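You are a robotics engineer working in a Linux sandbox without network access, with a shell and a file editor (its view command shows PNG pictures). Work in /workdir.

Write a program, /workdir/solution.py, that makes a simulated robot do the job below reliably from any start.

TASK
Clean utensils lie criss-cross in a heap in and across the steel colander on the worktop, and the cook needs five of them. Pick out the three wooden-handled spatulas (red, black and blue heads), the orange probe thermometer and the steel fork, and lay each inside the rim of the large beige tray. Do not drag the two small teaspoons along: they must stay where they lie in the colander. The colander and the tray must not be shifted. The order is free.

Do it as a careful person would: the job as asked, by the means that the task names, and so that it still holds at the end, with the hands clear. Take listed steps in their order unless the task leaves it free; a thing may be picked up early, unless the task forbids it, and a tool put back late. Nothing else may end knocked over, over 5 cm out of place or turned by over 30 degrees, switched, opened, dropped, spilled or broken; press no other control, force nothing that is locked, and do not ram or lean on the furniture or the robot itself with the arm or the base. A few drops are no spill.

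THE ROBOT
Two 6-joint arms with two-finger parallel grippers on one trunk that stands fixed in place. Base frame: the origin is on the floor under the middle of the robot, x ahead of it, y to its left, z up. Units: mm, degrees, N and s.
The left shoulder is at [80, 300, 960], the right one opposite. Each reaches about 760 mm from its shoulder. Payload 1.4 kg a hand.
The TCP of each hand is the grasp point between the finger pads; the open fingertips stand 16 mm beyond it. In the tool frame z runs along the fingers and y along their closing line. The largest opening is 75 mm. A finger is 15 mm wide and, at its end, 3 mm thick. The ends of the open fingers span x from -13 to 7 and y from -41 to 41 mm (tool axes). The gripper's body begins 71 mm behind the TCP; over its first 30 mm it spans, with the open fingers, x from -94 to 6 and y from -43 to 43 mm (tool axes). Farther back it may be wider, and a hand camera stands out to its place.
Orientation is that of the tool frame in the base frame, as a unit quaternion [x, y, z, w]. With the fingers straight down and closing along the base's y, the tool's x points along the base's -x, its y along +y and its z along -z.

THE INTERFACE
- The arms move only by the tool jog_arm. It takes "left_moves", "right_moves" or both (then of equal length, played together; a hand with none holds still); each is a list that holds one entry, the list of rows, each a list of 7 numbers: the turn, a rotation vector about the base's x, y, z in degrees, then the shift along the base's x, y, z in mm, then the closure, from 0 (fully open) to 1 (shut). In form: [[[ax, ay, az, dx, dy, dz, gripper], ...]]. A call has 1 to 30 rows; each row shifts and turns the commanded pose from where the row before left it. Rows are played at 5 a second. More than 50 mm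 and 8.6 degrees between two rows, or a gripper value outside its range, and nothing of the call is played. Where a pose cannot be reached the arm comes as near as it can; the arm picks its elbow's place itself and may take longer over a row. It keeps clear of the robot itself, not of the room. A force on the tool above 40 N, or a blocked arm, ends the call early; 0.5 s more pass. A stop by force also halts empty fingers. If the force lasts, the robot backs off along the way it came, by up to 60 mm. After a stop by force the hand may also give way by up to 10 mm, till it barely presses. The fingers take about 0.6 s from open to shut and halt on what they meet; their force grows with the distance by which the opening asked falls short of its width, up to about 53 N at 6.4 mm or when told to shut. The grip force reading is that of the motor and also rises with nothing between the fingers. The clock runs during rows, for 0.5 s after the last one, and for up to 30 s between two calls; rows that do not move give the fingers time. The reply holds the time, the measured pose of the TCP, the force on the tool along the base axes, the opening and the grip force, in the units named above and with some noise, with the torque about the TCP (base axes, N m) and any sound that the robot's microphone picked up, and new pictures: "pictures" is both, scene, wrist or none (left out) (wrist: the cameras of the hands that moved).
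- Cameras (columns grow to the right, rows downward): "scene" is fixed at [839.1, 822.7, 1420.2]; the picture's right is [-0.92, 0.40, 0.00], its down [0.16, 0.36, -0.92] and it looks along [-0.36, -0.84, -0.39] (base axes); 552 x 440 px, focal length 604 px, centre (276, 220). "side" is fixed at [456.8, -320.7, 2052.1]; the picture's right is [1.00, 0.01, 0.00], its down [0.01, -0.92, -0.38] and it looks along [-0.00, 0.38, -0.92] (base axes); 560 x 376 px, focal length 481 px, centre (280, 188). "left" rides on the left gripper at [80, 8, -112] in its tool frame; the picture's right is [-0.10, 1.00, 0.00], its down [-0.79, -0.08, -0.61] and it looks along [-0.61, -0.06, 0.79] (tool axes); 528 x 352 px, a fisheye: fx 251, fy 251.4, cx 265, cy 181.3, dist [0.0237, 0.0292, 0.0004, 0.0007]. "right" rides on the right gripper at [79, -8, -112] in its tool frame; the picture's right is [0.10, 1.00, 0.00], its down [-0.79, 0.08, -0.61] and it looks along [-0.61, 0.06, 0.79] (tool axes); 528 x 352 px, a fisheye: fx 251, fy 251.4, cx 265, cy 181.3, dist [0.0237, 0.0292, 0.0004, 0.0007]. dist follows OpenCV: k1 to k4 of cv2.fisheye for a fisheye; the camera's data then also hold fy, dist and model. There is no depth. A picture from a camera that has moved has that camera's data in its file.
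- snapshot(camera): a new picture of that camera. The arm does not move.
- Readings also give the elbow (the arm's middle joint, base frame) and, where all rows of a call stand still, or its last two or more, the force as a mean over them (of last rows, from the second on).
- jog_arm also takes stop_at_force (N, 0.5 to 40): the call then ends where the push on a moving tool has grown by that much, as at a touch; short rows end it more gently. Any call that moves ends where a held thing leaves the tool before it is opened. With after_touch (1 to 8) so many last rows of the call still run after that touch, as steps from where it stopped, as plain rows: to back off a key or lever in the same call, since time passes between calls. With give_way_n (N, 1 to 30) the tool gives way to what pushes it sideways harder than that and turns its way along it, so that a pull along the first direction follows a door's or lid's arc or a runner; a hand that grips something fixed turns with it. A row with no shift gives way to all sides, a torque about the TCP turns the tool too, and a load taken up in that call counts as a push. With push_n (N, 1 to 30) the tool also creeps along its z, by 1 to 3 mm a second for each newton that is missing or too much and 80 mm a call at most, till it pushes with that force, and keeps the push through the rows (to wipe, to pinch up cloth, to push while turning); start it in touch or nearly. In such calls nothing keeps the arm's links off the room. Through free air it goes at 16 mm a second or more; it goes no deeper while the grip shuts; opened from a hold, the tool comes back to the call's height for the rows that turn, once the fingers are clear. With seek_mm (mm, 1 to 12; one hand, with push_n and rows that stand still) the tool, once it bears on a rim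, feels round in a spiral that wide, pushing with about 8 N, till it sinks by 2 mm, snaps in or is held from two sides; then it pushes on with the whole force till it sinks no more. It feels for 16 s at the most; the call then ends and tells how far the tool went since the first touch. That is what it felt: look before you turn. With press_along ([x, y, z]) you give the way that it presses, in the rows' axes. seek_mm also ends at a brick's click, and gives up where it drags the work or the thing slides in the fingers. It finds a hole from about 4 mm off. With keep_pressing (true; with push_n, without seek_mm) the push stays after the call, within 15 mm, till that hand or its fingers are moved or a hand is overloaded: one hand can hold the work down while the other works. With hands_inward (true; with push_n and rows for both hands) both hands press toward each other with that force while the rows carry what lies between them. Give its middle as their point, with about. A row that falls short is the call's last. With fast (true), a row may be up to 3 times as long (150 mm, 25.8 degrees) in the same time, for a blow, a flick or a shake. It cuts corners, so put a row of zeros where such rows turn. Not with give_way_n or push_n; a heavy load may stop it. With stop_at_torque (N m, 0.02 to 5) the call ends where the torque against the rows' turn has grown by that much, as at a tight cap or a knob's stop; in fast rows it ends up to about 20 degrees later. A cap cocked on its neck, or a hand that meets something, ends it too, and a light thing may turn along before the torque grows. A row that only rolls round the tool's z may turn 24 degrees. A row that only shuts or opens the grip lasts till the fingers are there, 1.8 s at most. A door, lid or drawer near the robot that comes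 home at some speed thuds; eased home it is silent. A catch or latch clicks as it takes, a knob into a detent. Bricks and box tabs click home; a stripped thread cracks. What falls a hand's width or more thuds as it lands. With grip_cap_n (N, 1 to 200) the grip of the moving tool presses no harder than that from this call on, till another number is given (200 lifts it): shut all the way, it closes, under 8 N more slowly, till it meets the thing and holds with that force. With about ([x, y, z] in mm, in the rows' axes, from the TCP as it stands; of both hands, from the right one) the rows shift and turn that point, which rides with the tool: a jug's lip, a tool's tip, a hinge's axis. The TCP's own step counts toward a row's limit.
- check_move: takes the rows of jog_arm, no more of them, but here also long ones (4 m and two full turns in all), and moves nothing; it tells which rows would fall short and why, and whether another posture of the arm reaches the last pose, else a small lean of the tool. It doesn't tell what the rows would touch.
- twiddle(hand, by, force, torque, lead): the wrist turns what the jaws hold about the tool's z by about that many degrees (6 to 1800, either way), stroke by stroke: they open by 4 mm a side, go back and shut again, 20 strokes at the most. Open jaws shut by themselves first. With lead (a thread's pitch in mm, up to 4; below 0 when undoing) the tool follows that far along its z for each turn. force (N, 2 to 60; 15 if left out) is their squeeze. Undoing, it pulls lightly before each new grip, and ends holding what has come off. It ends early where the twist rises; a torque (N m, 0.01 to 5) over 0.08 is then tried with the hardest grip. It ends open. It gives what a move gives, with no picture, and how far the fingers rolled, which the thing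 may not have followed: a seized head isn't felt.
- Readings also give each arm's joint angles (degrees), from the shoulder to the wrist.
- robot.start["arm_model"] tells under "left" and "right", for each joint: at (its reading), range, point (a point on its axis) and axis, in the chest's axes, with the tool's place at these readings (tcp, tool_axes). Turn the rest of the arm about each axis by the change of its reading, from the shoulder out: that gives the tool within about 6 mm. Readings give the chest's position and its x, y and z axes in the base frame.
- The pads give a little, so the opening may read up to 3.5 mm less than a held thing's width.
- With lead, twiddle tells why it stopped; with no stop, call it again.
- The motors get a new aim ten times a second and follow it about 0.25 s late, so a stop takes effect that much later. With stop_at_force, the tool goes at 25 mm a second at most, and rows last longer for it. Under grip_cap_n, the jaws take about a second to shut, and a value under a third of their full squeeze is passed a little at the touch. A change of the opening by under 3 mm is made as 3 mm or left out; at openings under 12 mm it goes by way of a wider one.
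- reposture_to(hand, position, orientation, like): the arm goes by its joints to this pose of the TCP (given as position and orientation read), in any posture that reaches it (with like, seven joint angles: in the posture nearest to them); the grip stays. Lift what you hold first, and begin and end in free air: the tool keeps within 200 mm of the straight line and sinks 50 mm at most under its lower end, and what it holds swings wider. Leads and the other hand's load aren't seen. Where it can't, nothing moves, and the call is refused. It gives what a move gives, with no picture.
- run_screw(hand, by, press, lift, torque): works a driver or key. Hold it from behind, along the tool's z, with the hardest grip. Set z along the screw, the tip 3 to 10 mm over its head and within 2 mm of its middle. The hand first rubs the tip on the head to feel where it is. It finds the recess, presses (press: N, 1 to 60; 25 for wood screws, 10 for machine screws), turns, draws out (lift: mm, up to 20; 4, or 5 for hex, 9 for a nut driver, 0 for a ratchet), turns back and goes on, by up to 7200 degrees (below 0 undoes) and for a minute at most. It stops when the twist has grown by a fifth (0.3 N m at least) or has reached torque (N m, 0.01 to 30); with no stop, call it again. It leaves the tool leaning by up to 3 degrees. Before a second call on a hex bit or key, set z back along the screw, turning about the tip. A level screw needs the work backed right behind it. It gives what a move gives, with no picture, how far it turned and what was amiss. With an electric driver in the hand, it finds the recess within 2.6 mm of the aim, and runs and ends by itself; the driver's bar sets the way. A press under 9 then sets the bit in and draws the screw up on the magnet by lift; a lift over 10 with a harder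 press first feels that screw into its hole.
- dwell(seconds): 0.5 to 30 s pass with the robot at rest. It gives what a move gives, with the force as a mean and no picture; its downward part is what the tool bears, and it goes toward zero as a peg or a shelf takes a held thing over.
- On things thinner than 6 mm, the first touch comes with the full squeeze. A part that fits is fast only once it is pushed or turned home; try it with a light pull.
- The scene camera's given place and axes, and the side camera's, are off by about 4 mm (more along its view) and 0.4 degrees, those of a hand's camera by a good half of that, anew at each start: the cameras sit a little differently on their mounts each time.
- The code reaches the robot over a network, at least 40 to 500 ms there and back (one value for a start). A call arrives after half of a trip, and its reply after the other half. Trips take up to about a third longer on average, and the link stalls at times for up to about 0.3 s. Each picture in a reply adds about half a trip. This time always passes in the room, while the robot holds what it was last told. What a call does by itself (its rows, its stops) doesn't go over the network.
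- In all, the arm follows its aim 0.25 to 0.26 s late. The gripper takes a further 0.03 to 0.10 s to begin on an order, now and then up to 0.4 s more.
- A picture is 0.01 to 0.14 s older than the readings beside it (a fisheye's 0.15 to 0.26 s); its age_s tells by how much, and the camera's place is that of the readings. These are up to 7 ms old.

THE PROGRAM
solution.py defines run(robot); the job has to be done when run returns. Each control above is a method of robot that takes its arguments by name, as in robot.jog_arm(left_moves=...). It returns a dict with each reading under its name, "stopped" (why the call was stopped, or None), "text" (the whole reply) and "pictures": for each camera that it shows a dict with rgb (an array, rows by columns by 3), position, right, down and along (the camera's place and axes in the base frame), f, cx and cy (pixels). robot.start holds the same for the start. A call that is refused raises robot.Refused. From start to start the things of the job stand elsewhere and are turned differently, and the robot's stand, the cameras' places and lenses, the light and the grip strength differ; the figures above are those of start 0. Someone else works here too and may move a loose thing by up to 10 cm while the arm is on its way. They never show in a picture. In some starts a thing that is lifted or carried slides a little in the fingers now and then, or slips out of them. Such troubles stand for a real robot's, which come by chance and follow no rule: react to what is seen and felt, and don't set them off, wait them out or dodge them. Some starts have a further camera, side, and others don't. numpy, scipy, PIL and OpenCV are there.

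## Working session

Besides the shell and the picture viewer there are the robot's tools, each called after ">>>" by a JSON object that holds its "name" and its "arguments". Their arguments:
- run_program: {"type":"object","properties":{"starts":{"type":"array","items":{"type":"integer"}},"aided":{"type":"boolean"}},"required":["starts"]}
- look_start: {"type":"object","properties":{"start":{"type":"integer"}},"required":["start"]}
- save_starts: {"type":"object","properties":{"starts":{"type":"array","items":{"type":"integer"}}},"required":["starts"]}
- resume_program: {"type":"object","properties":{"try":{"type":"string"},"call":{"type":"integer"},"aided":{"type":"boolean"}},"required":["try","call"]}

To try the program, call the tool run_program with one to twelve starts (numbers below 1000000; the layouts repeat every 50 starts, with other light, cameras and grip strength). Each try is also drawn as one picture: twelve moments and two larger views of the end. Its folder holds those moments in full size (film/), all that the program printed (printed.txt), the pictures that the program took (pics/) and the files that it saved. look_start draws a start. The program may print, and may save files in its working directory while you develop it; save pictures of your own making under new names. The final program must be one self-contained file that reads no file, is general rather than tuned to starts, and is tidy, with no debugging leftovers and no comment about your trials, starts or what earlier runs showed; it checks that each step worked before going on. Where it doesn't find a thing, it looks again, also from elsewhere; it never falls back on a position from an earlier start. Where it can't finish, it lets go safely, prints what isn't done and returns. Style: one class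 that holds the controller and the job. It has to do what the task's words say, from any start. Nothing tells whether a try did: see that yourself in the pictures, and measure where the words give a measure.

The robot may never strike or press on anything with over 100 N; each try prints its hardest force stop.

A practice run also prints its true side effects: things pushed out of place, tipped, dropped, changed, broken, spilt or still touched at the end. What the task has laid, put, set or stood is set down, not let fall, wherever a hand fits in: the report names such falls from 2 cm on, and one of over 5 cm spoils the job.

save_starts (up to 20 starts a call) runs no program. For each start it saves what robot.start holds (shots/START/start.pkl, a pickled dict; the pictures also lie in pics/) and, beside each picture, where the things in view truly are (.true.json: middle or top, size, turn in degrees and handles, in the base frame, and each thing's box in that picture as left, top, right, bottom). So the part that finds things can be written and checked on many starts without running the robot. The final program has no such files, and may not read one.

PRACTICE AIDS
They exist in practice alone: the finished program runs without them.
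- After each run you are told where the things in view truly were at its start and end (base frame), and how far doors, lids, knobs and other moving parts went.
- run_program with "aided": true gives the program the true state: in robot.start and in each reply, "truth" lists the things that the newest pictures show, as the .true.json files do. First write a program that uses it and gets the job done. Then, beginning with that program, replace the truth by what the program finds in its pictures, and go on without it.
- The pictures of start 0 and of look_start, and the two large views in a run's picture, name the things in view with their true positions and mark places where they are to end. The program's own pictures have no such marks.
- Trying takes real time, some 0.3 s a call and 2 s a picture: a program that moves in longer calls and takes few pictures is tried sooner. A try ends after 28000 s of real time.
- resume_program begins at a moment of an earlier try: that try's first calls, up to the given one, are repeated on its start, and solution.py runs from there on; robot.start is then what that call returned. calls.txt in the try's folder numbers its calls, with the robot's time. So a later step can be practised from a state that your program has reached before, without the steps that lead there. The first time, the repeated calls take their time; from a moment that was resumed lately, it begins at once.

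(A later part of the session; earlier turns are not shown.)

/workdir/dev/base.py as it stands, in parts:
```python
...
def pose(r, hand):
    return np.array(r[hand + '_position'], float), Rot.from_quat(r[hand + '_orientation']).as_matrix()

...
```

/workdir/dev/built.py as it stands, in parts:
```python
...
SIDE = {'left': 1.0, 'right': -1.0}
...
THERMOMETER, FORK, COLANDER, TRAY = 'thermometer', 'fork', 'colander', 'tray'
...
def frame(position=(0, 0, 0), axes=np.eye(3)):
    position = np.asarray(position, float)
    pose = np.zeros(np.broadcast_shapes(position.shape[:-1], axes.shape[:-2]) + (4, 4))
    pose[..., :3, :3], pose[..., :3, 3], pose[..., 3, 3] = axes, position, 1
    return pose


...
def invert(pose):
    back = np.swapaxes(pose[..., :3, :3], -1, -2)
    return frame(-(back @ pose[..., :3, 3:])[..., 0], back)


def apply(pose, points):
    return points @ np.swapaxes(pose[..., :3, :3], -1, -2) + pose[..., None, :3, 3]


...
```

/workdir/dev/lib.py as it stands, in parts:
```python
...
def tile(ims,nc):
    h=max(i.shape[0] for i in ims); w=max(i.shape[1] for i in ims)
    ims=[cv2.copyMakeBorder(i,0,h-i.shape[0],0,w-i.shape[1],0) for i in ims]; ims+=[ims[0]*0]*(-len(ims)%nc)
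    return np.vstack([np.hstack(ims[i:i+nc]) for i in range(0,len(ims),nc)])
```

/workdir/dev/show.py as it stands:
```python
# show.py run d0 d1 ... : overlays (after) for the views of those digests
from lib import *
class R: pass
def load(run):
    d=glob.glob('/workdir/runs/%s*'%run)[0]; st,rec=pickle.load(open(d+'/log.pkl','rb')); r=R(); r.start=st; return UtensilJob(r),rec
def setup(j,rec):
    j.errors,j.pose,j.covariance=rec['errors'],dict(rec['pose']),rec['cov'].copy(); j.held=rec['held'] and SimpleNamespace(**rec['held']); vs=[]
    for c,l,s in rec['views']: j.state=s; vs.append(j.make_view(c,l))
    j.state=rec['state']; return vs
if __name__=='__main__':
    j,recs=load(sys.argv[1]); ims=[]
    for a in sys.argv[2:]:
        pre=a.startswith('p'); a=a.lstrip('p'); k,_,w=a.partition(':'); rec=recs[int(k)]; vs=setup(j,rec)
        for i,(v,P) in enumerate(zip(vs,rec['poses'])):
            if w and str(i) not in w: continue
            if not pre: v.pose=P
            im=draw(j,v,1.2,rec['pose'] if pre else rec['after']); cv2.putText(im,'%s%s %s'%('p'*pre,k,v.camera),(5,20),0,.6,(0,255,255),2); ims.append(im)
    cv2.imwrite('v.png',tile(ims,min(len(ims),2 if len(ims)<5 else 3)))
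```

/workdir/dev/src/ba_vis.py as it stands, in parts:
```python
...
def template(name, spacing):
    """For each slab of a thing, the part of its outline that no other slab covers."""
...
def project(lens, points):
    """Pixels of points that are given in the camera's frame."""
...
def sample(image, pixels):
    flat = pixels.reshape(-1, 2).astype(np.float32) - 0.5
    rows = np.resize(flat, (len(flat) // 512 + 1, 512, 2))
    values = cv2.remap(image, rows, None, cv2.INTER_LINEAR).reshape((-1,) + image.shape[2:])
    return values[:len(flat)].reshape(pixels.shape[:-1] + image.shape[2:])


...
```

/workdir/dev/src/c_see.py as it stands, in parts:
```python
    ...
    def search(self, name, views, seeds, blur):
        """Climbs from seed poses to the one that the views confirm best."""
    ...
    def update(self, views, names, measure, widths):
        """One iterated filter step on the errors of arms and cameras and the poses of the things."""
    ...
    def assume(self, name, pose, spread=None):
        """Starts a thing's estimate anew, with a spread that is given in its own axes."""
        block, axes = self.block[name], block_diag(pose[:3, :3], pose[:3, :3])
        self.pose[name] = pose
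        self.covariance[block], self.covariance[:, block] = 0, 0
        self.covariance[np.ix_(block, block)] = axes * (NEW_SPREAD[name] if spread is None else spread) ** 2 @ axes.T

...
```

```bash
cd /workdir; ls runs; for r in runs/007_start12 ; do cat $r/log.txt | cut -c1-220; done
```

```text
004_start0
005_start102
005_start12
005_start205
006_start12
007_start0
007_start12
007_start14
007_start22
[22 105] D0 sslrlr  red>NEW0.69() blu>NEW0.70() bla>NEW0.66() col>NEW0.65() tra>NEW0.56() 
[29 138] D1 rss  red0.72/2.9 blu0.80/1.8 bla0.77/2.1 col0.65/1.5 tra0.70/2.0 
[36 163] D2 lss  red0.77/3.0 blu0.83/2.1 bla0.77/2.4 the>NEW0.99() col0.72/1.5 tra0.76/1.8 
[37 175] TAKE red spatula right w 18 cost 4.8 u-64 lean71 roll0 skew0 off[ 0.  -0.3]
[38 177]   gap right 38 -> 38.1 0.1
[40 188]   settle 1 [-1.3 -0.7  0.1] [-0.3  0.1 -0. ] F [-5.9, -7.9, -7.9]
[44 194] D3 rss  red0.73/2.1 blu0.78/1.9 bla0.77/2.4 the0.78/1.3 col0.68/1.3 tra0.73/1.5 
[46 198]   settle 2 [ 0.8 -1.3  0.4] [ 0.1 -0.1  0.1] F [-5.3, -6.7, -4.9]
[50 204] D4 rss  red0.73/2.0 blu0.80/1.9 bla0.77/2.3 the0.72/1.3 col0.68/1.4 tra0.74/1.5 
[52 208]   settle 2 [ 0.4 -1.5  3.1] [ 0.3 -0.3 -0.1] F [2.0, 2.2, 3.2]
[55 213]   settle 3 [-0.5  0.3 -0.4] [-0.   0.3  0. ] F [-5.1, -6.5, -4.9]
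[56 216]   gap right 0 -> 17.1 56.9
[61 227] D5 rss  red0.71/2.0 blu0.81/1.8 bla0.75/2.3 the0.86/1.2 col0.64/1.4 tra0.70/1.5 | u-64 lean72 roll1 skew-0 off[-0.9 -0.4]
[66 248] D6 rss  red0.64/2.0 blu0.81/1.9 bla0.73/2.0 the0.79/1.2 col0.67/1.7 tra0.67/2.0 | u-64 lean72 roll0 skew-1 off[-0.5 -0.5]
[66 248] LAY cost 3.2 piv 24 [-8.   9.6  2.7  0.3 42.   7. ] [ -0. -80.   0.] -0
[67 251]   settle 1 [ 1.1 -0.4 -0.7] [-0.4 -0.3 -0. ] F [4.7, 1.6, 2.5]
[70 263]   settle 2 [-1.1  1.2  2.1] [-0.  -0.   0.3] F [-3.5, -1.0, 2.9]
[72 267]   settle 2 [-0.6  0.2 -0.8] [ 0.1 -0.   0.2] F [1.7, 0.5, 4.8]
[73 270]   gap right 25.0 -> 25.2 0.0
[80 289] D7 rss  red0.82/2.3 blu0.77/1.8 bla0.69/1.6 the0.80/1.2 col0.72/1.3 tra0.49/2.0>NEW0.72(9) 
[88 312] D8 lss  red0.76/1.5 blu0.83/2.5 bla0.76/2.2 the0.90/2.0 col0.73/2.0 tra0.70/1.7 
[88 314] TAKE black spatula left w 18 cost 5.0 u-41 lean-42 roll-2 skew-0 off[ 0.  -0.4]
[89 320]   gap left 38 -> 38.1 0.1
[91 328]   settle 1 [-1.8  0.4 -0.6] [0.1 0.3 0.2] F [-1.8, 0.5, -0.9]
[95 334] D9 lss  red0.75/1.6 blu0.76/2.0 bla0.60/1.7 the0.85/1.7 col0.66/1.6 tra0.71/1.8 
[97 338]   settle 2 [-0.7  0.6  4.5] [-0.2 -0.3 -0.2] F [10.8, -1.0, 5.7]
[101 343] D10 lss  red0.77/1.3 blu0.77/1.9 bla0.53/1.6 the0.77/1.4 col0.64/1.5 tra0.69/1.7 
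[102 345]   settle 1 [-0.7 -0.6  1.4] [ 0.1 -0.3 -0.1] F [3.2, 0.0, 1.6]
[105 349]   settle 3 [ 0.1  1.3 -1.1] [0.  0.3 0.1] F [10.2, -2.0, 6.1]
[106 352]   gap left 0 -> 17.6 57.0
[111 361] D11 lss  red0.76/1.5 blu0.78/1.8 bla0.65/1.2 the0.72/1.0 col0.62/1.5 tra0.73/1.9 | u-42 lean-43 roll-3 skew1 off[-0.6 -1.8]
[116 378] D12 lss  red0.65/1.7 blu0.80/1.8 bla0.74/1.0 the0.75/1.3 col0.65/1.7 tra0.64/1.8 | u-43 lean-43 roll-3 skew1 off[ 0.2 -1.6]
[116 378] LAY cost 5.0 piv 0 [16.  13.3  1.5  3.5  3.3  8.5] [-0. 80.  0.] 180
[119 386]   settle 3 [ 0.2  0.5 -1.7] [ 0.3  0.1 -0. ] F [5.4, -5.4, 0.6]
[121 390]   settle 2 [ 0.6  1.6 -8.4] [0.7 0.6 0.1] F [-10.2, 9.3, -3.8]
[122 393]   gap left 25.0 -> 24.4 0.0
[132 426] D13 rss  red0.80/2.3 blu0.82/3.0 bla0.83/1.7 the0.71/1.6 col0.72/2.1 tra0.70/2.0 
[139 450] D14 lss  red0.75/1.8 blu0.84/2.9 bla0.74/1.7 the0.88/2.1 col0.76/2.3 tra0.71/2.0 
[140 460] TAKE blue spatula right w 18 cost 4.8 u-71 lean38 roll-40 skew0 off[0.4 0.5]
[141 462]   gap right 38 -> 38.1 0.1
[143 473]   settle 1 [-0.5 -0.9 -0. ] [-0.2  0.1 -0.1] F [0.8, 1.3, 3.6]
[147 478] D15 rss  red0.75/1.8 blu0.83/3.0 bla0.71/1.1 the0.75/1.5 col0.73/2.0 tra0.68/1.5 
[149 482]   settle 2 [-0.4 -0.5 -0.7] [0.2 0.1 0. ] F [1.5, 2.6, 2.5]
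[153 488] D16 rss  red0.74/1.7 blu0.84/2.8 bla0.71/1.1 the0.73/1.4 col0.70/1.9 tra0.69/1.5 
[154 490]   settle 1 [-0.2 -0.4 -0.8] [0.2 0.1 0.1] F [-1.7, -0.5, 1.9]
[156 493]   settle 2 [-0.6 -0.6  0.3] [-0.4  0.1 -0.1] F [0.7, 0.8, 1.5]
[157 496]   gap right 0 -> 18.8 56.7
[162 505] D17 rss  red0.75/1.7 blu0.82/2.0 bla0.71/1.1 the0.68/1.4 col0.71/2.1 tra0.68/1.5 | u-70 lean38 roll-40 skew-0 off[-1.1 -0.5]
[167 520] D18 rss  red0.73/2.1 blu0.59/2.0 bla0.79/1.7 the0.77/1.7 col0.75/1.8 tra0.65/2.1 | u-69 lean39 roll-40 skew-0 off[-0.9 -0.1]
[167 521] LAY cost 3.1 piv 0 [16.  13.2  1.4  1.6 41.6  8.5] [0. 0. 0.] -0
[168 524]   settle 1 [ 0.8  1.4 -0.7] [ 0.  -0.5  0.1] F [2.8, 3.1, 1.5]
[170 527]   settle 2 [-0.2  0.9  0.4] [0.  0.4 0.1] F [-2.2, -1.3, 0.8]
[171 530]   gap right 25.0 -> 24.9 0.1
[179 547] D19 rss  red0.80/2.5 blu0.74/2.2 bla0.82/1.7 the0.86/2.0 col0.74/1.8 tra0.61/2.1 
[190 589] D20 llss  red0.72/2.6 blu0.57/2.3 bla0.77/1.8 the0.90/3.2 col0.72/2.7 tra0.68/2.1 
[191 600] TAKE thermometer right w 33 cost 1.2 u-74 lean48 roll-4 skew0 off[-0.1 -1.7]
[192 602]   gap right 53 -> 52.9 0.1
[195 613]   settle 2 [-0.9 -1.2  1.1] [ 0.2 -0.3 -0.1] F [-4.4, -5.9, -5.4]
[199 619] D21 rss  red0.75/1.8 blu0.59/1.4 bla0.71/1.1 the0.73/2.1 fork0.51/1.9 col0.68/2.3 tra0.68/1.6 
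[201 623]   settle 2 [-1.5 -0.2  4.1] [ 0.3  0.  -0. ] F [5.3, 6.9, 3.8]
[205 628] D22 rss  red0.74/1.7 blu0.59/1.3 bla0.71/1.1 the0.42/1.9 fork0.49/1.6 col0.64/2.1 tra0.66/1.6 
[205 628]   settle 0 [0.1 0.3 1.3] [ 0.3 -0.  -0.1] F [5.0, 5.4, 2.6]
[208 635]   settle 3 [-0.8  0.4  1. ] [-0.2 -0.   0.2] F [0.5, 1.1, 3.1]
[209 638]   gap right 0 -> 33.6 56.5
[214 649] D23 rss  red0.74/1.7 blu0.60/1.3 bla0.71/1.1 the0.51/1.3 fork0.45/1.5 col0.64/2.0 tra0.67/1.6 | u-72 lean47 roll-4 skew0 off[-0.7 -0.9]
[219 670] D24 rss  red0.75/2.3 blu0.67/1.9 bla0.80/1.9 the0.49/1.4>NEW0.69(6) fork0.46/1.6 col0.64/2.1 tra0.63/2.0 | u-72 lean46 roll-2 skew-0 off[-1.   1.2]
[219 670] LAY cost 0.6 piv 0 [-8.   6.5  0.2  0.  47.1  6.6] [ 14. -48.   0.] -0
[222 679]   settle 3 [ 0.3 -0.6  1.3] [-0.   0.  -0.3] F [-3.6, -1.3, -1.5]
[224 683]   settle 2 [-0.4  0.  -0.5] [-0.1 -0.1  0.1] F [-0.3, -0.3, 1.6]
[225 686]   gap right 40.0 -> 39.5 0.0
[232 703] D25 rss  red0.75/2.2 blu0.72/2.2 bla0.81/1.9 the0.91/2.0 fork0.52/2.2 col0.72/2.3 tra0.64/2.1 
[246 745] D26 lllss  red0.62/1.8 blu0.54/1.8 bla0.71/1.1 the0.74/1.0 fork0.54/4.4 col0.69/3.1 tra0.66/1.9 
[246 747] TAKE fork left w 10 cost 2.7 u10 lean-47 roll-3 skew7 off[-0.  -0.1]
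[247 753]   gap left 30 -> 30.5 0.0
[250 761]   settle 1 [ 1.3 -0.9  1.5] [-0.3 -0.6 -0.3] F [-2.5, 0.1, -2.8]
[254 768] D27 lss  red0.62/1.8 blu0.64/1.8 bla0.71/1.4 the0.72/1.1 fork0.34/2.0 col0.61/1.9 tra0.67/1.9 
[255 770]   settle 1 [ 0.6 -1.6  0.5] [0.1 0.2 0. ] F [9.0, -3.0, 5.1]
[259 776] D28 lss  red0.71/1.4 blu0.62/1.6 bla0.66/1.3 the0.73/1.1 fork0.36/1.7 col0.61/2.0 tra0.69/1.6 
[261 780]   settle 2 [ 0.4  0.6 -2.7] [0.1 0.5 0.3] F [-3.5, 1.2, -1.6]
[264 785]   settle 3 [-0.4 -0.2  1.2] [ 0.1 -0.1 -0.2] F [5.4, -1.0, 1.2]
[265 788]   gap left 0 -> 9.0 57.9
[270 799] D29 lss  red0.70/1.4 blu0.64/1.6 bla0.68/1.3 the0.74/1.1 fork0.45/1.5 col0.60/2.1 tra0.65/1.6 | u10 lean-48 roll-3 skew-0 off[ 0.  -0.1]
[276 825] D30 lss  red0.57/1.9 blu0.60/1.5 bla0.79/1.9 the0.78/1.4 fork0.57/0.8 col0.65/2.0 tra0.66/2.1 | u10 lean-48 roll-3 skew-0 off[ 0.  -0.1]
[276 825] LAY cost 1.5 piv 0 [ 8.  12.4  0.5  0.6  5.8  6.8] [-42.  20.   0.] 180
[278 832]   settle 2 [1.4 0.4 1.2] [ 0.  -0.   0.1] F [-4.0, 6.7, -3.8]
[280 836]   settle 2 [-0.7 -0.3 -1.7] [ 0.2  0.1 -0.1] F [2.8, -6.7, 0.9]
[281 839]   gap left 17.0 -> 16.8 0.1
[290 865] D31 rss  red0.78/2.1 blu0.73/2.4 bla0.83/2.0 the0.92/1.8 fork0.65/2.0 col0.73/1.5 tra0.67/2.1 
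[290 865] END {'red spatula': (array([ 497., -273.,  913.]), np.True_), 'blue spatula': (array([ 496., -194.,  913.]), np.True_), 'black spatula': (array([ 496., -114.,  913.]), np.True_), 'colander': (array([ 519.,  160
```

View /workdir/runs/007_start12/film.png

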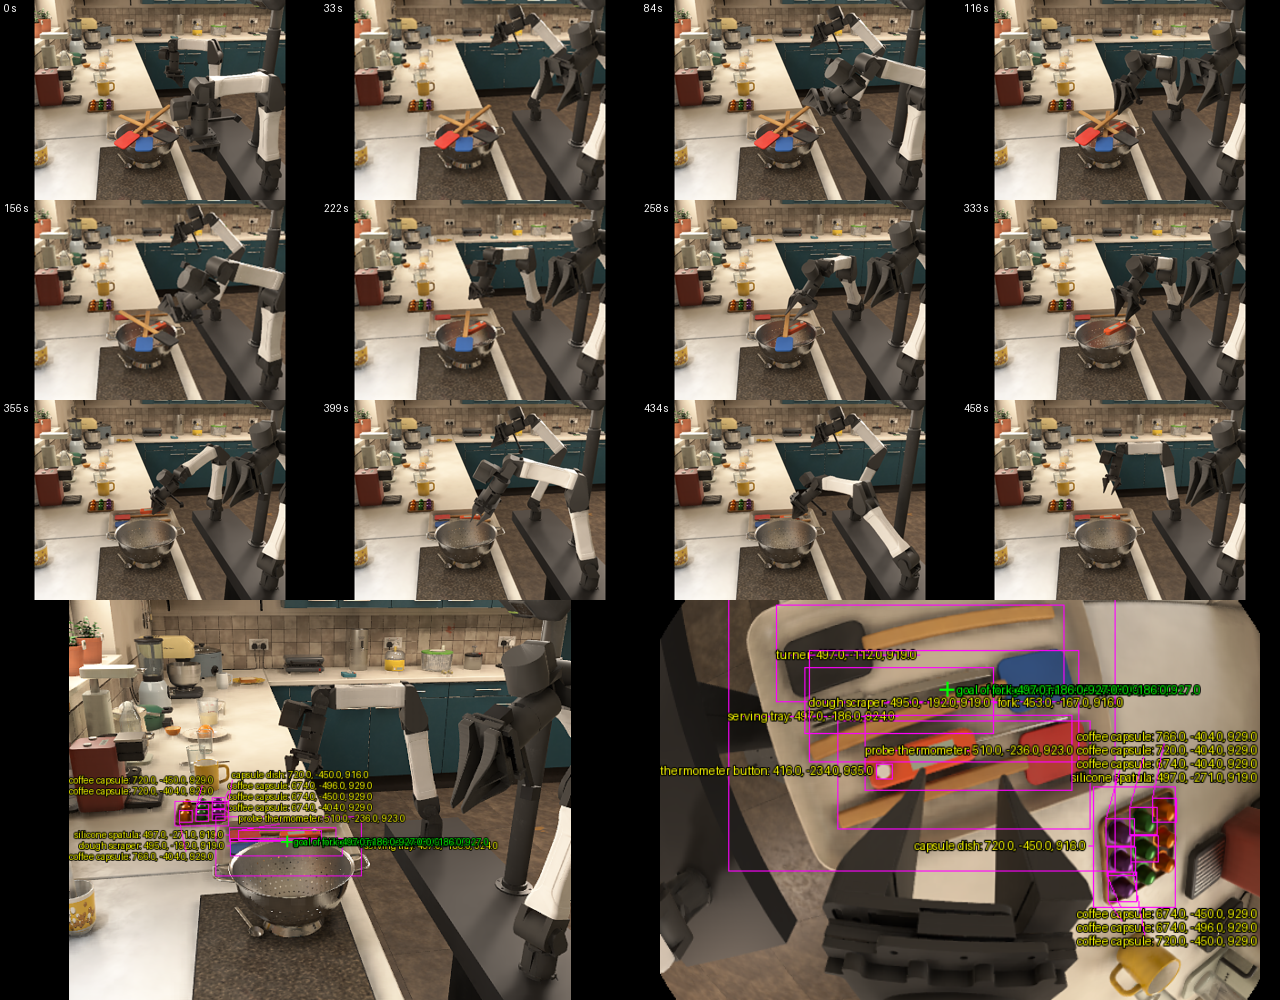

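```bash
cd /workdir; for r in runs/007_start0 runs/007_start22 ; do echo $r; grep -E "TAKE|LAY|JOG|NEW|!!|\||gap .* 0 ->" $r/log.txt | sed -E 's/ (red|blu|bla|the|col|tra)0\.[5-9][0-9]\/[0-9.]+( |$)/ /g;s/ (red|blu|bla|the|col|tra)0\.[5-9][0-9]\/[0-9.]+( |$)/ /g' | cut -c1-170; done
```

```text
runs/007_start0
[23 106] D0 sslrlr  red>NEW0.73() blu>NEW0.76() bla>NEW0.74() col>NEW0.71() tra>NEW0.63() 
[36 154] D2 lss  the>NEW0.98() 
[36 155] TAKE red spatula left w 18 cost 3.5 u-41 lean39 roll-42 skew0 off[0.6 0.6]
[52 195]   gap left 0 -> 18.8 52.9
[57 206] D5 lss  the0.91/1.3 | u-39 lean39 roll-43 skew0 off[1.8 0.4]
[62 226] D6 lss  the0.64/1.4 | u-40 lean39 roll-43 skew-0 off[3.3 1.2]
[62 226] LAY cost 1.3 piv 0 [16.  11.2  0.6  0.5 25.3  8. ] [ -0. -80.   0.] -0
[83 286] TAKE black spatula left w 18 cost 5.6 u40 lean-29 roll30 skew-0 off[1.3 2.2]
[100 319]   gap left 0 -> 19.6 53.2
[105 328] D11 lss  the0.50/1.5 | u40 lean-29 roll29 skew0 off[-0.   0.8]
[110 343] D12 lss  the0.64/1.5 | u40 lean-29 roll29 skew0 off[-0.7  1.3]
[110 343] LAY cost 4.1 piv 0 [16.   9.9  0.6  3.3  4.5  8.5] [-0. 76. -0.] 180
[133 402] TAKE blue spatula left w 18 cost 4.7 u33 lean27 roll-40 skew0 off[-0. -0.]
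[152 442]   gap left 0 -> 18.9 53.0
[157 451] D17 lss  the0.81/1.0 | u33 lean27 roll-40 skew-0 off[-3.2 -5.1]
[162 469] D18 lss  blu0.43/1.7 tra0.65/1.9 | u32 lean26 roll-36 skew-0 off[-2.9 -4.9]
[167 479] D19 lss  blu0.39/1.7 tra0.64/1.8 | u31 lean25 roll-31 skew-1 off[-2.8 -7.3]
[168 483] LAY cost 11.1 piv -24 [24.  16.7  9.1  1.6  6.6  7.7] [0. 0. 0.] -0
[197 559] TAKE thermometer left w 33 cost 1.0 u-77 lean46 roll-8 skew0 off[-0.2 -1. ]
[213 596]   gap left 0 -> 34.1 53.0
[218 606] D24 lss  the0.47/1.5 fork0.56/1.4 | u-76 lean46 roll-16 skew0 off[-0.8 -6.6]
[223 625] D25 lss  the0.58/1.8 fork0.61/1.9 | u-78 lean45 roll-14 skew-0 off[-1.4 -5.1]
[224 628] LAY cost 0.5 piv 0 [ 8.  11.5  0.2  0.  10.7  8.5] [ 28. -44.   0.] -0
[253 719] TAKE fork left w 10 cost 7.4 u15 lean-60 roll13 skew8 off[0.1 0.2]
[272 759]   gap left 0 -> 12.2 53.3
[277 768] D30 lss  blu0.49/1.6 fork0.44/1.4 | u15 lean-63 roll13 skew-0 off[0.1 0.2]
[282 787] D31 lss  the0.73/2.0 fork0.34/0.9 | u15 lean-63 roll13 skew-0 off[0.1 0.2]
[282 787] LAY cost 4.3 piv 16 [ 8.  11.2  2.2  2.  10.6  8.4] [-42.  36.  -0.] -170
runs/007_start22
[24 103] D0 sslrlr  red>NEW0.49() blu>NEW0.57() bla>NEW0.67() col!! tra>NEW0.48() 
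[32 164] D1 sslrlrlr  red>NEW0.54() blu>NEW0.52() bla>NEW0.66() col>NEW0.52() tra>NEW0.46() 
[45 213] D3 lss  the>NEW0.78() 
[45 215] TAKE red spatula left w 18 cost 2.2 u-37 lean37 roll-18 skew0 off[0.1 0.3]
[63 252]   gap left 0 -> 19.2 56.4
[68 262] D6 lss  the0.48/1.6 | u-38 lean36 roll-17 skew-0 off[-1.5 -0.3]
[73 279] D7 lss  the0.36/1.2 | u-40 lean36 roll-18 skew-0 off[-2.2  0.1]
[73 279] LAY cost 1.3 piv 0 [-8.  12.8  0.7  0.3  1.5  8.5] [  0. -80.   0.] 0
[98 347] TAKE black spatula left w 18 cost 4.1 u-44 lean-35 roll-6 skew-0 off[ 0.1 -0.7]
[115 381]   gap left 0 -> 17.5 56.9
[120 390] D12 lss  the0.38/1.7 | u-44 lean-35 roll3 skew0 off[ 1.6 -1.2]
[125 406] D13 lss  the-0.08/0.2? | u-45 lean-35 roll-3 skew0 off[ 2.7 -0.7]
[125 406] LAY cost 3.6 piv 0 [0.  9.4 0.  3.5 2.2 8.5] [-0. 80. -0.] 180
[149 481] TAKE blue spatula right w 18 cost 3.4 u-86 lean47 roll-13 skew0 off[-0.2 -0.9]
[168 516]   gap right 0 -> 18.8 57.3
[173 524] D18 rss  the0.40/1.4 | u-86 lean47 roll-12 skew0 off[-0.6 -2.8]
[178 538] D19 rss  the0.35/1.9 | u-86 lean47 roll-9 skew0 off[-0.8 -1.2]
[179 540] LAY cost 1.8 piv 0 [ 0.  10.7  0.   1.6 45.8  8.5] [0. 0. 0.] 0
[201 594] TAKE thermometer left w 33 cost 0.7 u-70 lean38 roll-4 skew0 off[-0.1 -0.7]
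[219 627]   gap left 0 -> 36.8 57.2
[224 637] D24 lss  the0.35/1.9>NEW0.49(29) fork0.56/1.2 | u-67 lean30 roll-15 skew-0 off[-1.8 -3.3]
[229 656] D25 lss  the0.54/1.0 fork0.47/1.2 | u-69 lean30 roll-16 skew-0 off[-2.9 -2.5]
[229 657] LAY cost 0.7 piv 0 [ 0.  13.   0.6  0.   2.7  8.5] [-28. -48.   0.] 0
[257 729] TAKE fork left w 10 cost 0.9 u13 lean-43 roll-0 skew-2 off[ 0.  -0.9]
[274 767]   gap left 0 -> 9.0 56.5
[279 776] D30 lss  the0.53/1.0 fork0.55/0.9 | u13 lean-43 roll-0 skew-0 off[ 0.  -0.9]
[284 799] D31 lss  the0.65/1.5 fork0.48/1.0 | u13 lean-43 roll-0 skew-0 off[ 0.  -0.9]
[284 799] LAY cost 0.4 piv 0 [ 0.  11.8  0.1  0.3 15.9  8.5] [-42.  28.  -0.] 180
```

```bash
cd /workdir/dev; grep -h "lllss\|rrrss" ../runs/007_*/log.txt | cut -c1-140; cat > showf.py <<'E'
from show import *
ims=[]
for run in sys.argv[1:]:
    j,recs=load(run); k=[i for i,r in enumerate(recs) if len(r['views'])>=4 and FORK in r['wanted'] and sum(c in SIDE for c,_,_ in r['views'])==3][0]
    vs=setup(j,recs[k])
    for v,P in list(zip(vs,recs[k]['poses']))[:3]:
        c=project(v.lens,apply(invert(P),recs[k]['after'][FORK][None,:3,3]))[0]
        im=cv2.getRectSubPix(np.ascontiguousarray(v.lens['rgb'][...,::-1]),(260,200),tuple(map(float,c))); ims.append(cv2.resize(im,None,fx=2,fy=2,interpolation=cv2.INTER_CUBIC))
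cv2.imwrite('v.png',tile(ims,3))
E
python showf.py 007_start12 007_start0 007_start22
```

```text
[253 718] D27 lllss  red0.71/1.6 blu0.51/1.5 bla0.69/1.3 the0.81/1.2 fork0.57/4.1 col0.74/3.2 tra0.66/1.4 
[246 745] D26 lllss  red0.62/1.8 blu0.54/1.8 bla0.71/1.1 the0.74/1.0 fork0.54/4.4 col0.69/3.1 tra0.66/1.9 
[257 727] D27 lllss  red0.67/2.0 blu0.73/2.0 bla0.77/2.2 the0.57/1.1 fork0.51/3.4 col0.61/3.7 tra0.74/2.0 
```

View /workdir/dev/v.png

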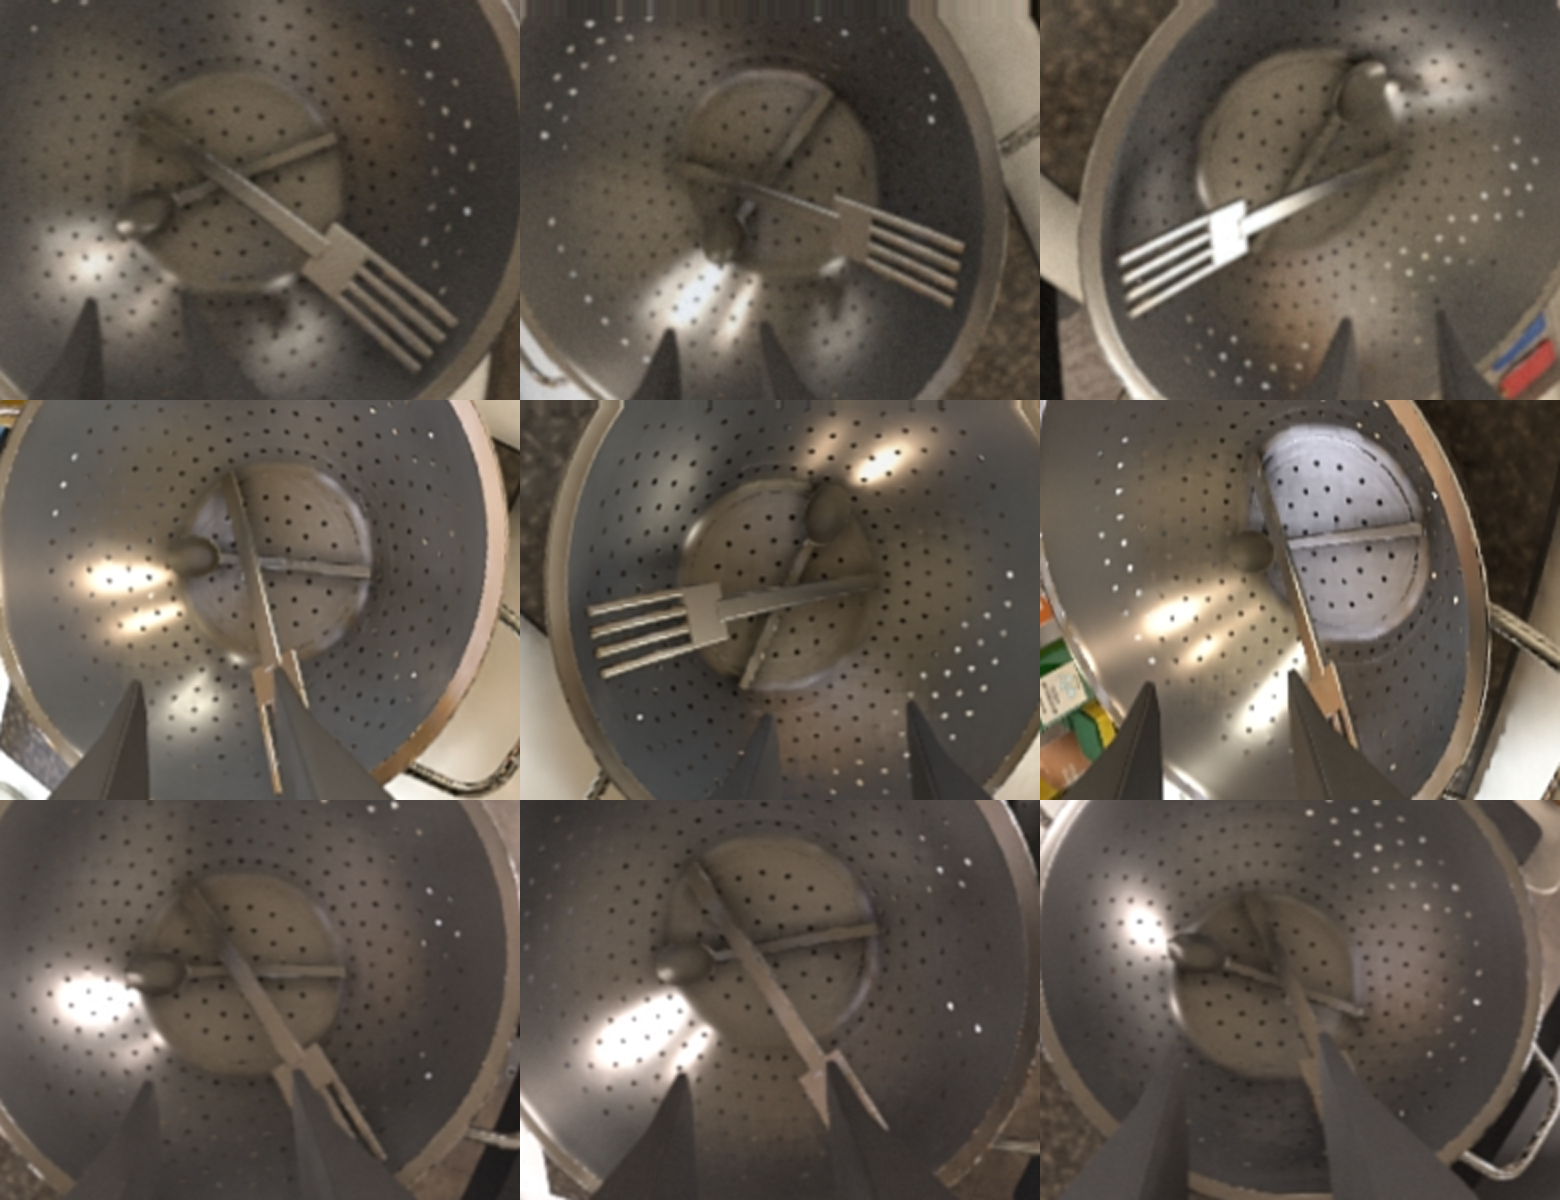

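```bash
cd /workdir/dev; cat > rectf.py <<'E'
from show import *
ims=[]
for run in sys.argv[1:]:
    j,recs=load(run); k=[i for i,r in enumerate(recs) if len(r['views'])>=4 and FORK in r['wanted'] and sum(c in SIDE for c,_,_ in r['views'])==3][0]
    for kk,n in ((k,3),(-1,1)):
        vs=setup(j,recs[kk]); j.pose=dict(recs[kk]['after'])
        for v,P in zip(vs,recs[kk]['poses']): v.pose=P
        r=j.search(FORK,vs,j.pose[FORK]@frame(j.rng.normal(0,3,(500,3))),3); print(r.quality,(invert(j.pose[FORK])@r.pose)[:3,3]); 
        j.assume(FORK,r.pose); j.update(vs,list(j.pose),j.measure,(2,1.5,1,1))
        for v in vs[:n]:
            X,Y=np.meshgrid(np.arange(-110,110,.3),np.arange(25,-25,-.3)); px=project(v.lens,apply(invert(v.pose)@j.pose[FORK],np.stack([X,Y,0*X],-1)))
            im=sample(v.lens['rgb'][...,::-1].astype(np.float32),px); im=np.clip((im-im.mean())/im.std()*55+128,0,255).astype(np.uint8)
            for part in template(FORK,7):
                for p in part[1]: cv2.circle(im,(int((p[0]+110)/.3),int((25-p[1])/.3)),1,(0,255,0),-1)
            ims.append(im)
cv2.imwrite('v.png',tile(ims,2))
E
python rectf.py 007_start12 007_start0 007_start22
```

```text
0.5527274189631881 [ 1.45 -0.64  1.16]
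0.6761305839539211 [ 2.65  1.   -0.73]
0.5736019647804063 [1.61 0.05 0.69]
0.6135095534707012 [ 3.88 -1.55  0.65]
0.5125357747831245 [-0.44 -0.97 -0.28]
0.6503806348207736 [ 1.05 -0.4   8.15]
```

View /workdir/dev/v.png

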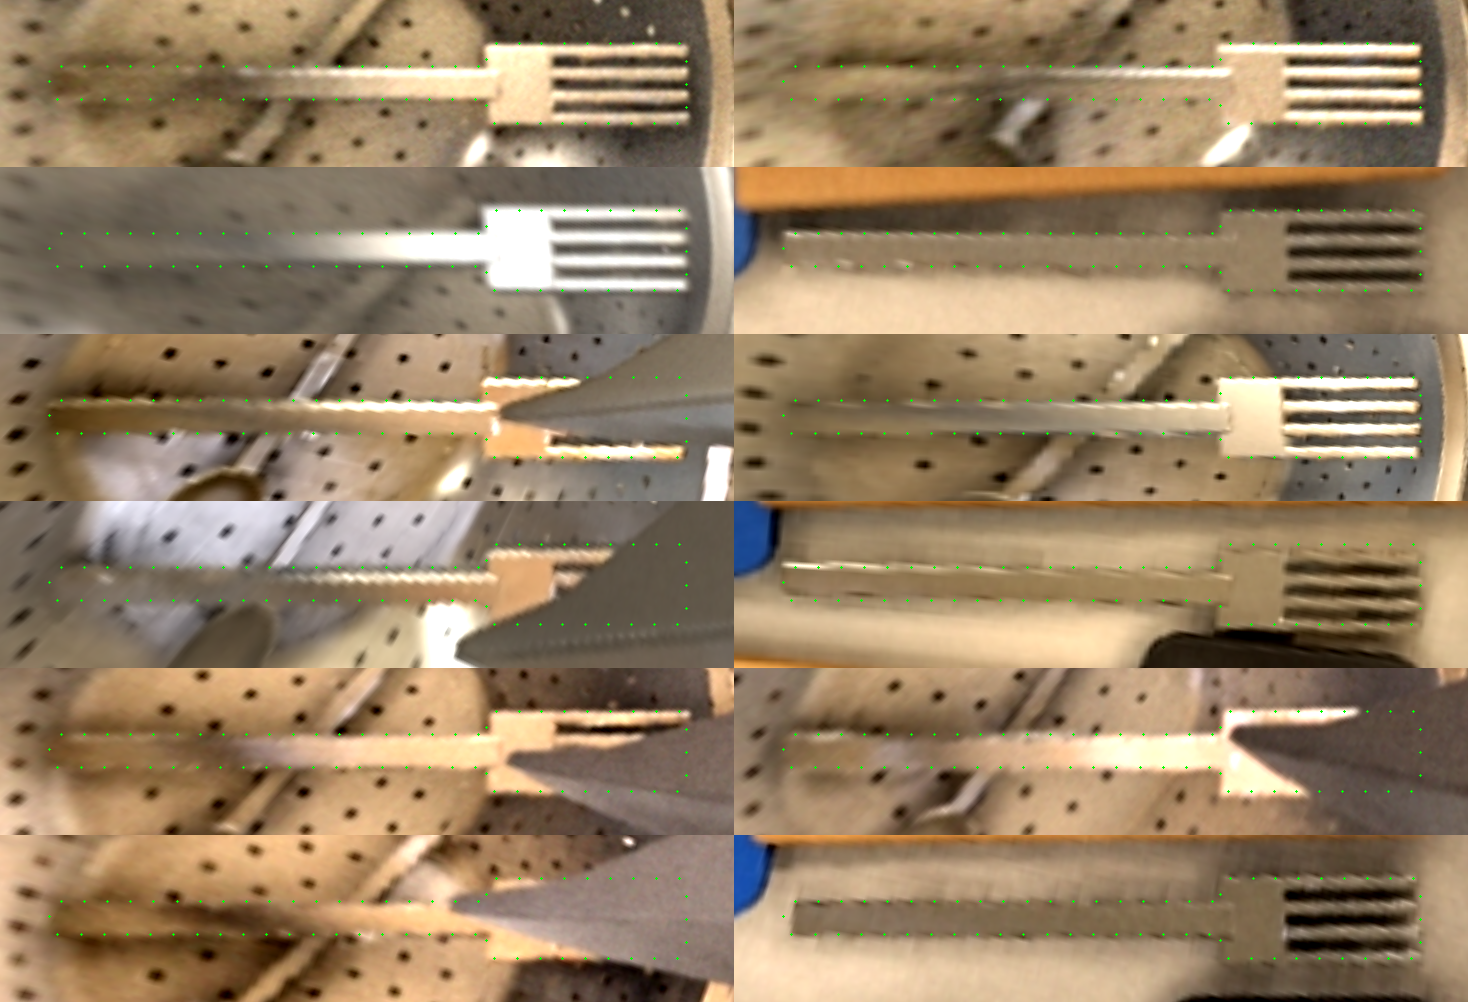

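```bash
cd /workdir/dev; python show.py 007_start22 23:0 p24:0 24:0 ; cp v.png v2.png; python show.py 007_start0 16:0 p17:0 19:0; python -c "
import cv2,numpy as np
cv2.imwrite('v.png',np.vstack([cv2.imread('v2.png'),cv2.imread('v.png')]))"; sed -n '/TAKE blue/,/LAY/p' ../runs/007_start0/log.txt | grep -v " D"; sed -n '/TAKE therm/,/LAY/p' ../runs/007_start22/log.txt | grep -v " D"
```

```text
[133 402] TAKE blue spatula left w 18 cost 4.7 u33 lean27 roll-40 skew0 off[-0. -0.]
[134 406]   gap left 38 -> 37.6 0.0
[137 419]   settle 1 [-1.7  0.7  0.4] [-0.1  0.1 -0. ] F [2.4, 0.2, 1.9]
[143 428]   settle 2 [-1.4 -0.6 -4.5] [ 0.   0.5 -0.5] F [-9.6, -0.2, -6.2]
[148 435]   settle 1 [-0.8  1.2 -0.6] [0.2 0.2 0.1] F [2.1, 0.3, 3.0]
[151 439]   settle 3 [-1.8 -0.   4.3] [-0.  -0.4  0. ] F [-4.1, -1.0, -2.3]
[152 442]   gap left 0 -> 18.9 53.0
[168 483] LAY cost 11.1 piv -24 [24.  16.7  9.1  1.6  6.6  7.7] [0. 0. 0.] -0
[201 594] TAKE thermometer left w 33 cost 0.7 u-70 lean38 roll-4 skew0 off[-0.1 -0.7]
[202 599]   gap left 53 -> 53.5 0.0
[203 602]   settle 0 [ 1.   0.4 -1.7] [-0.1 -0.2  0.4] F [1.6, -0.7, 1.5]
[209 611]   settle 2 [-0.1  1.   0.7] [0.2 0.2 0.2] F [0.8, -0.5, 2.1]
[215 619]   settle 2 [ 0.9 -0.4  1.5] [-0.2 -0.4  0.1] F [0.1, -1.6, 2.2]
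[218 623]   settle 3 [-0.6 -0.9  0.9] [-0.   0.2 -0.1] F [-1.3, 1.0, -2.4]
[219 627]   gap left 0 -> 36.8 57.2
[229 657] LAY cost 0.7 piv 0 [ 0.  13.   0.6  0.   2.7  8.5] [-28. -48.   0.] 0
```

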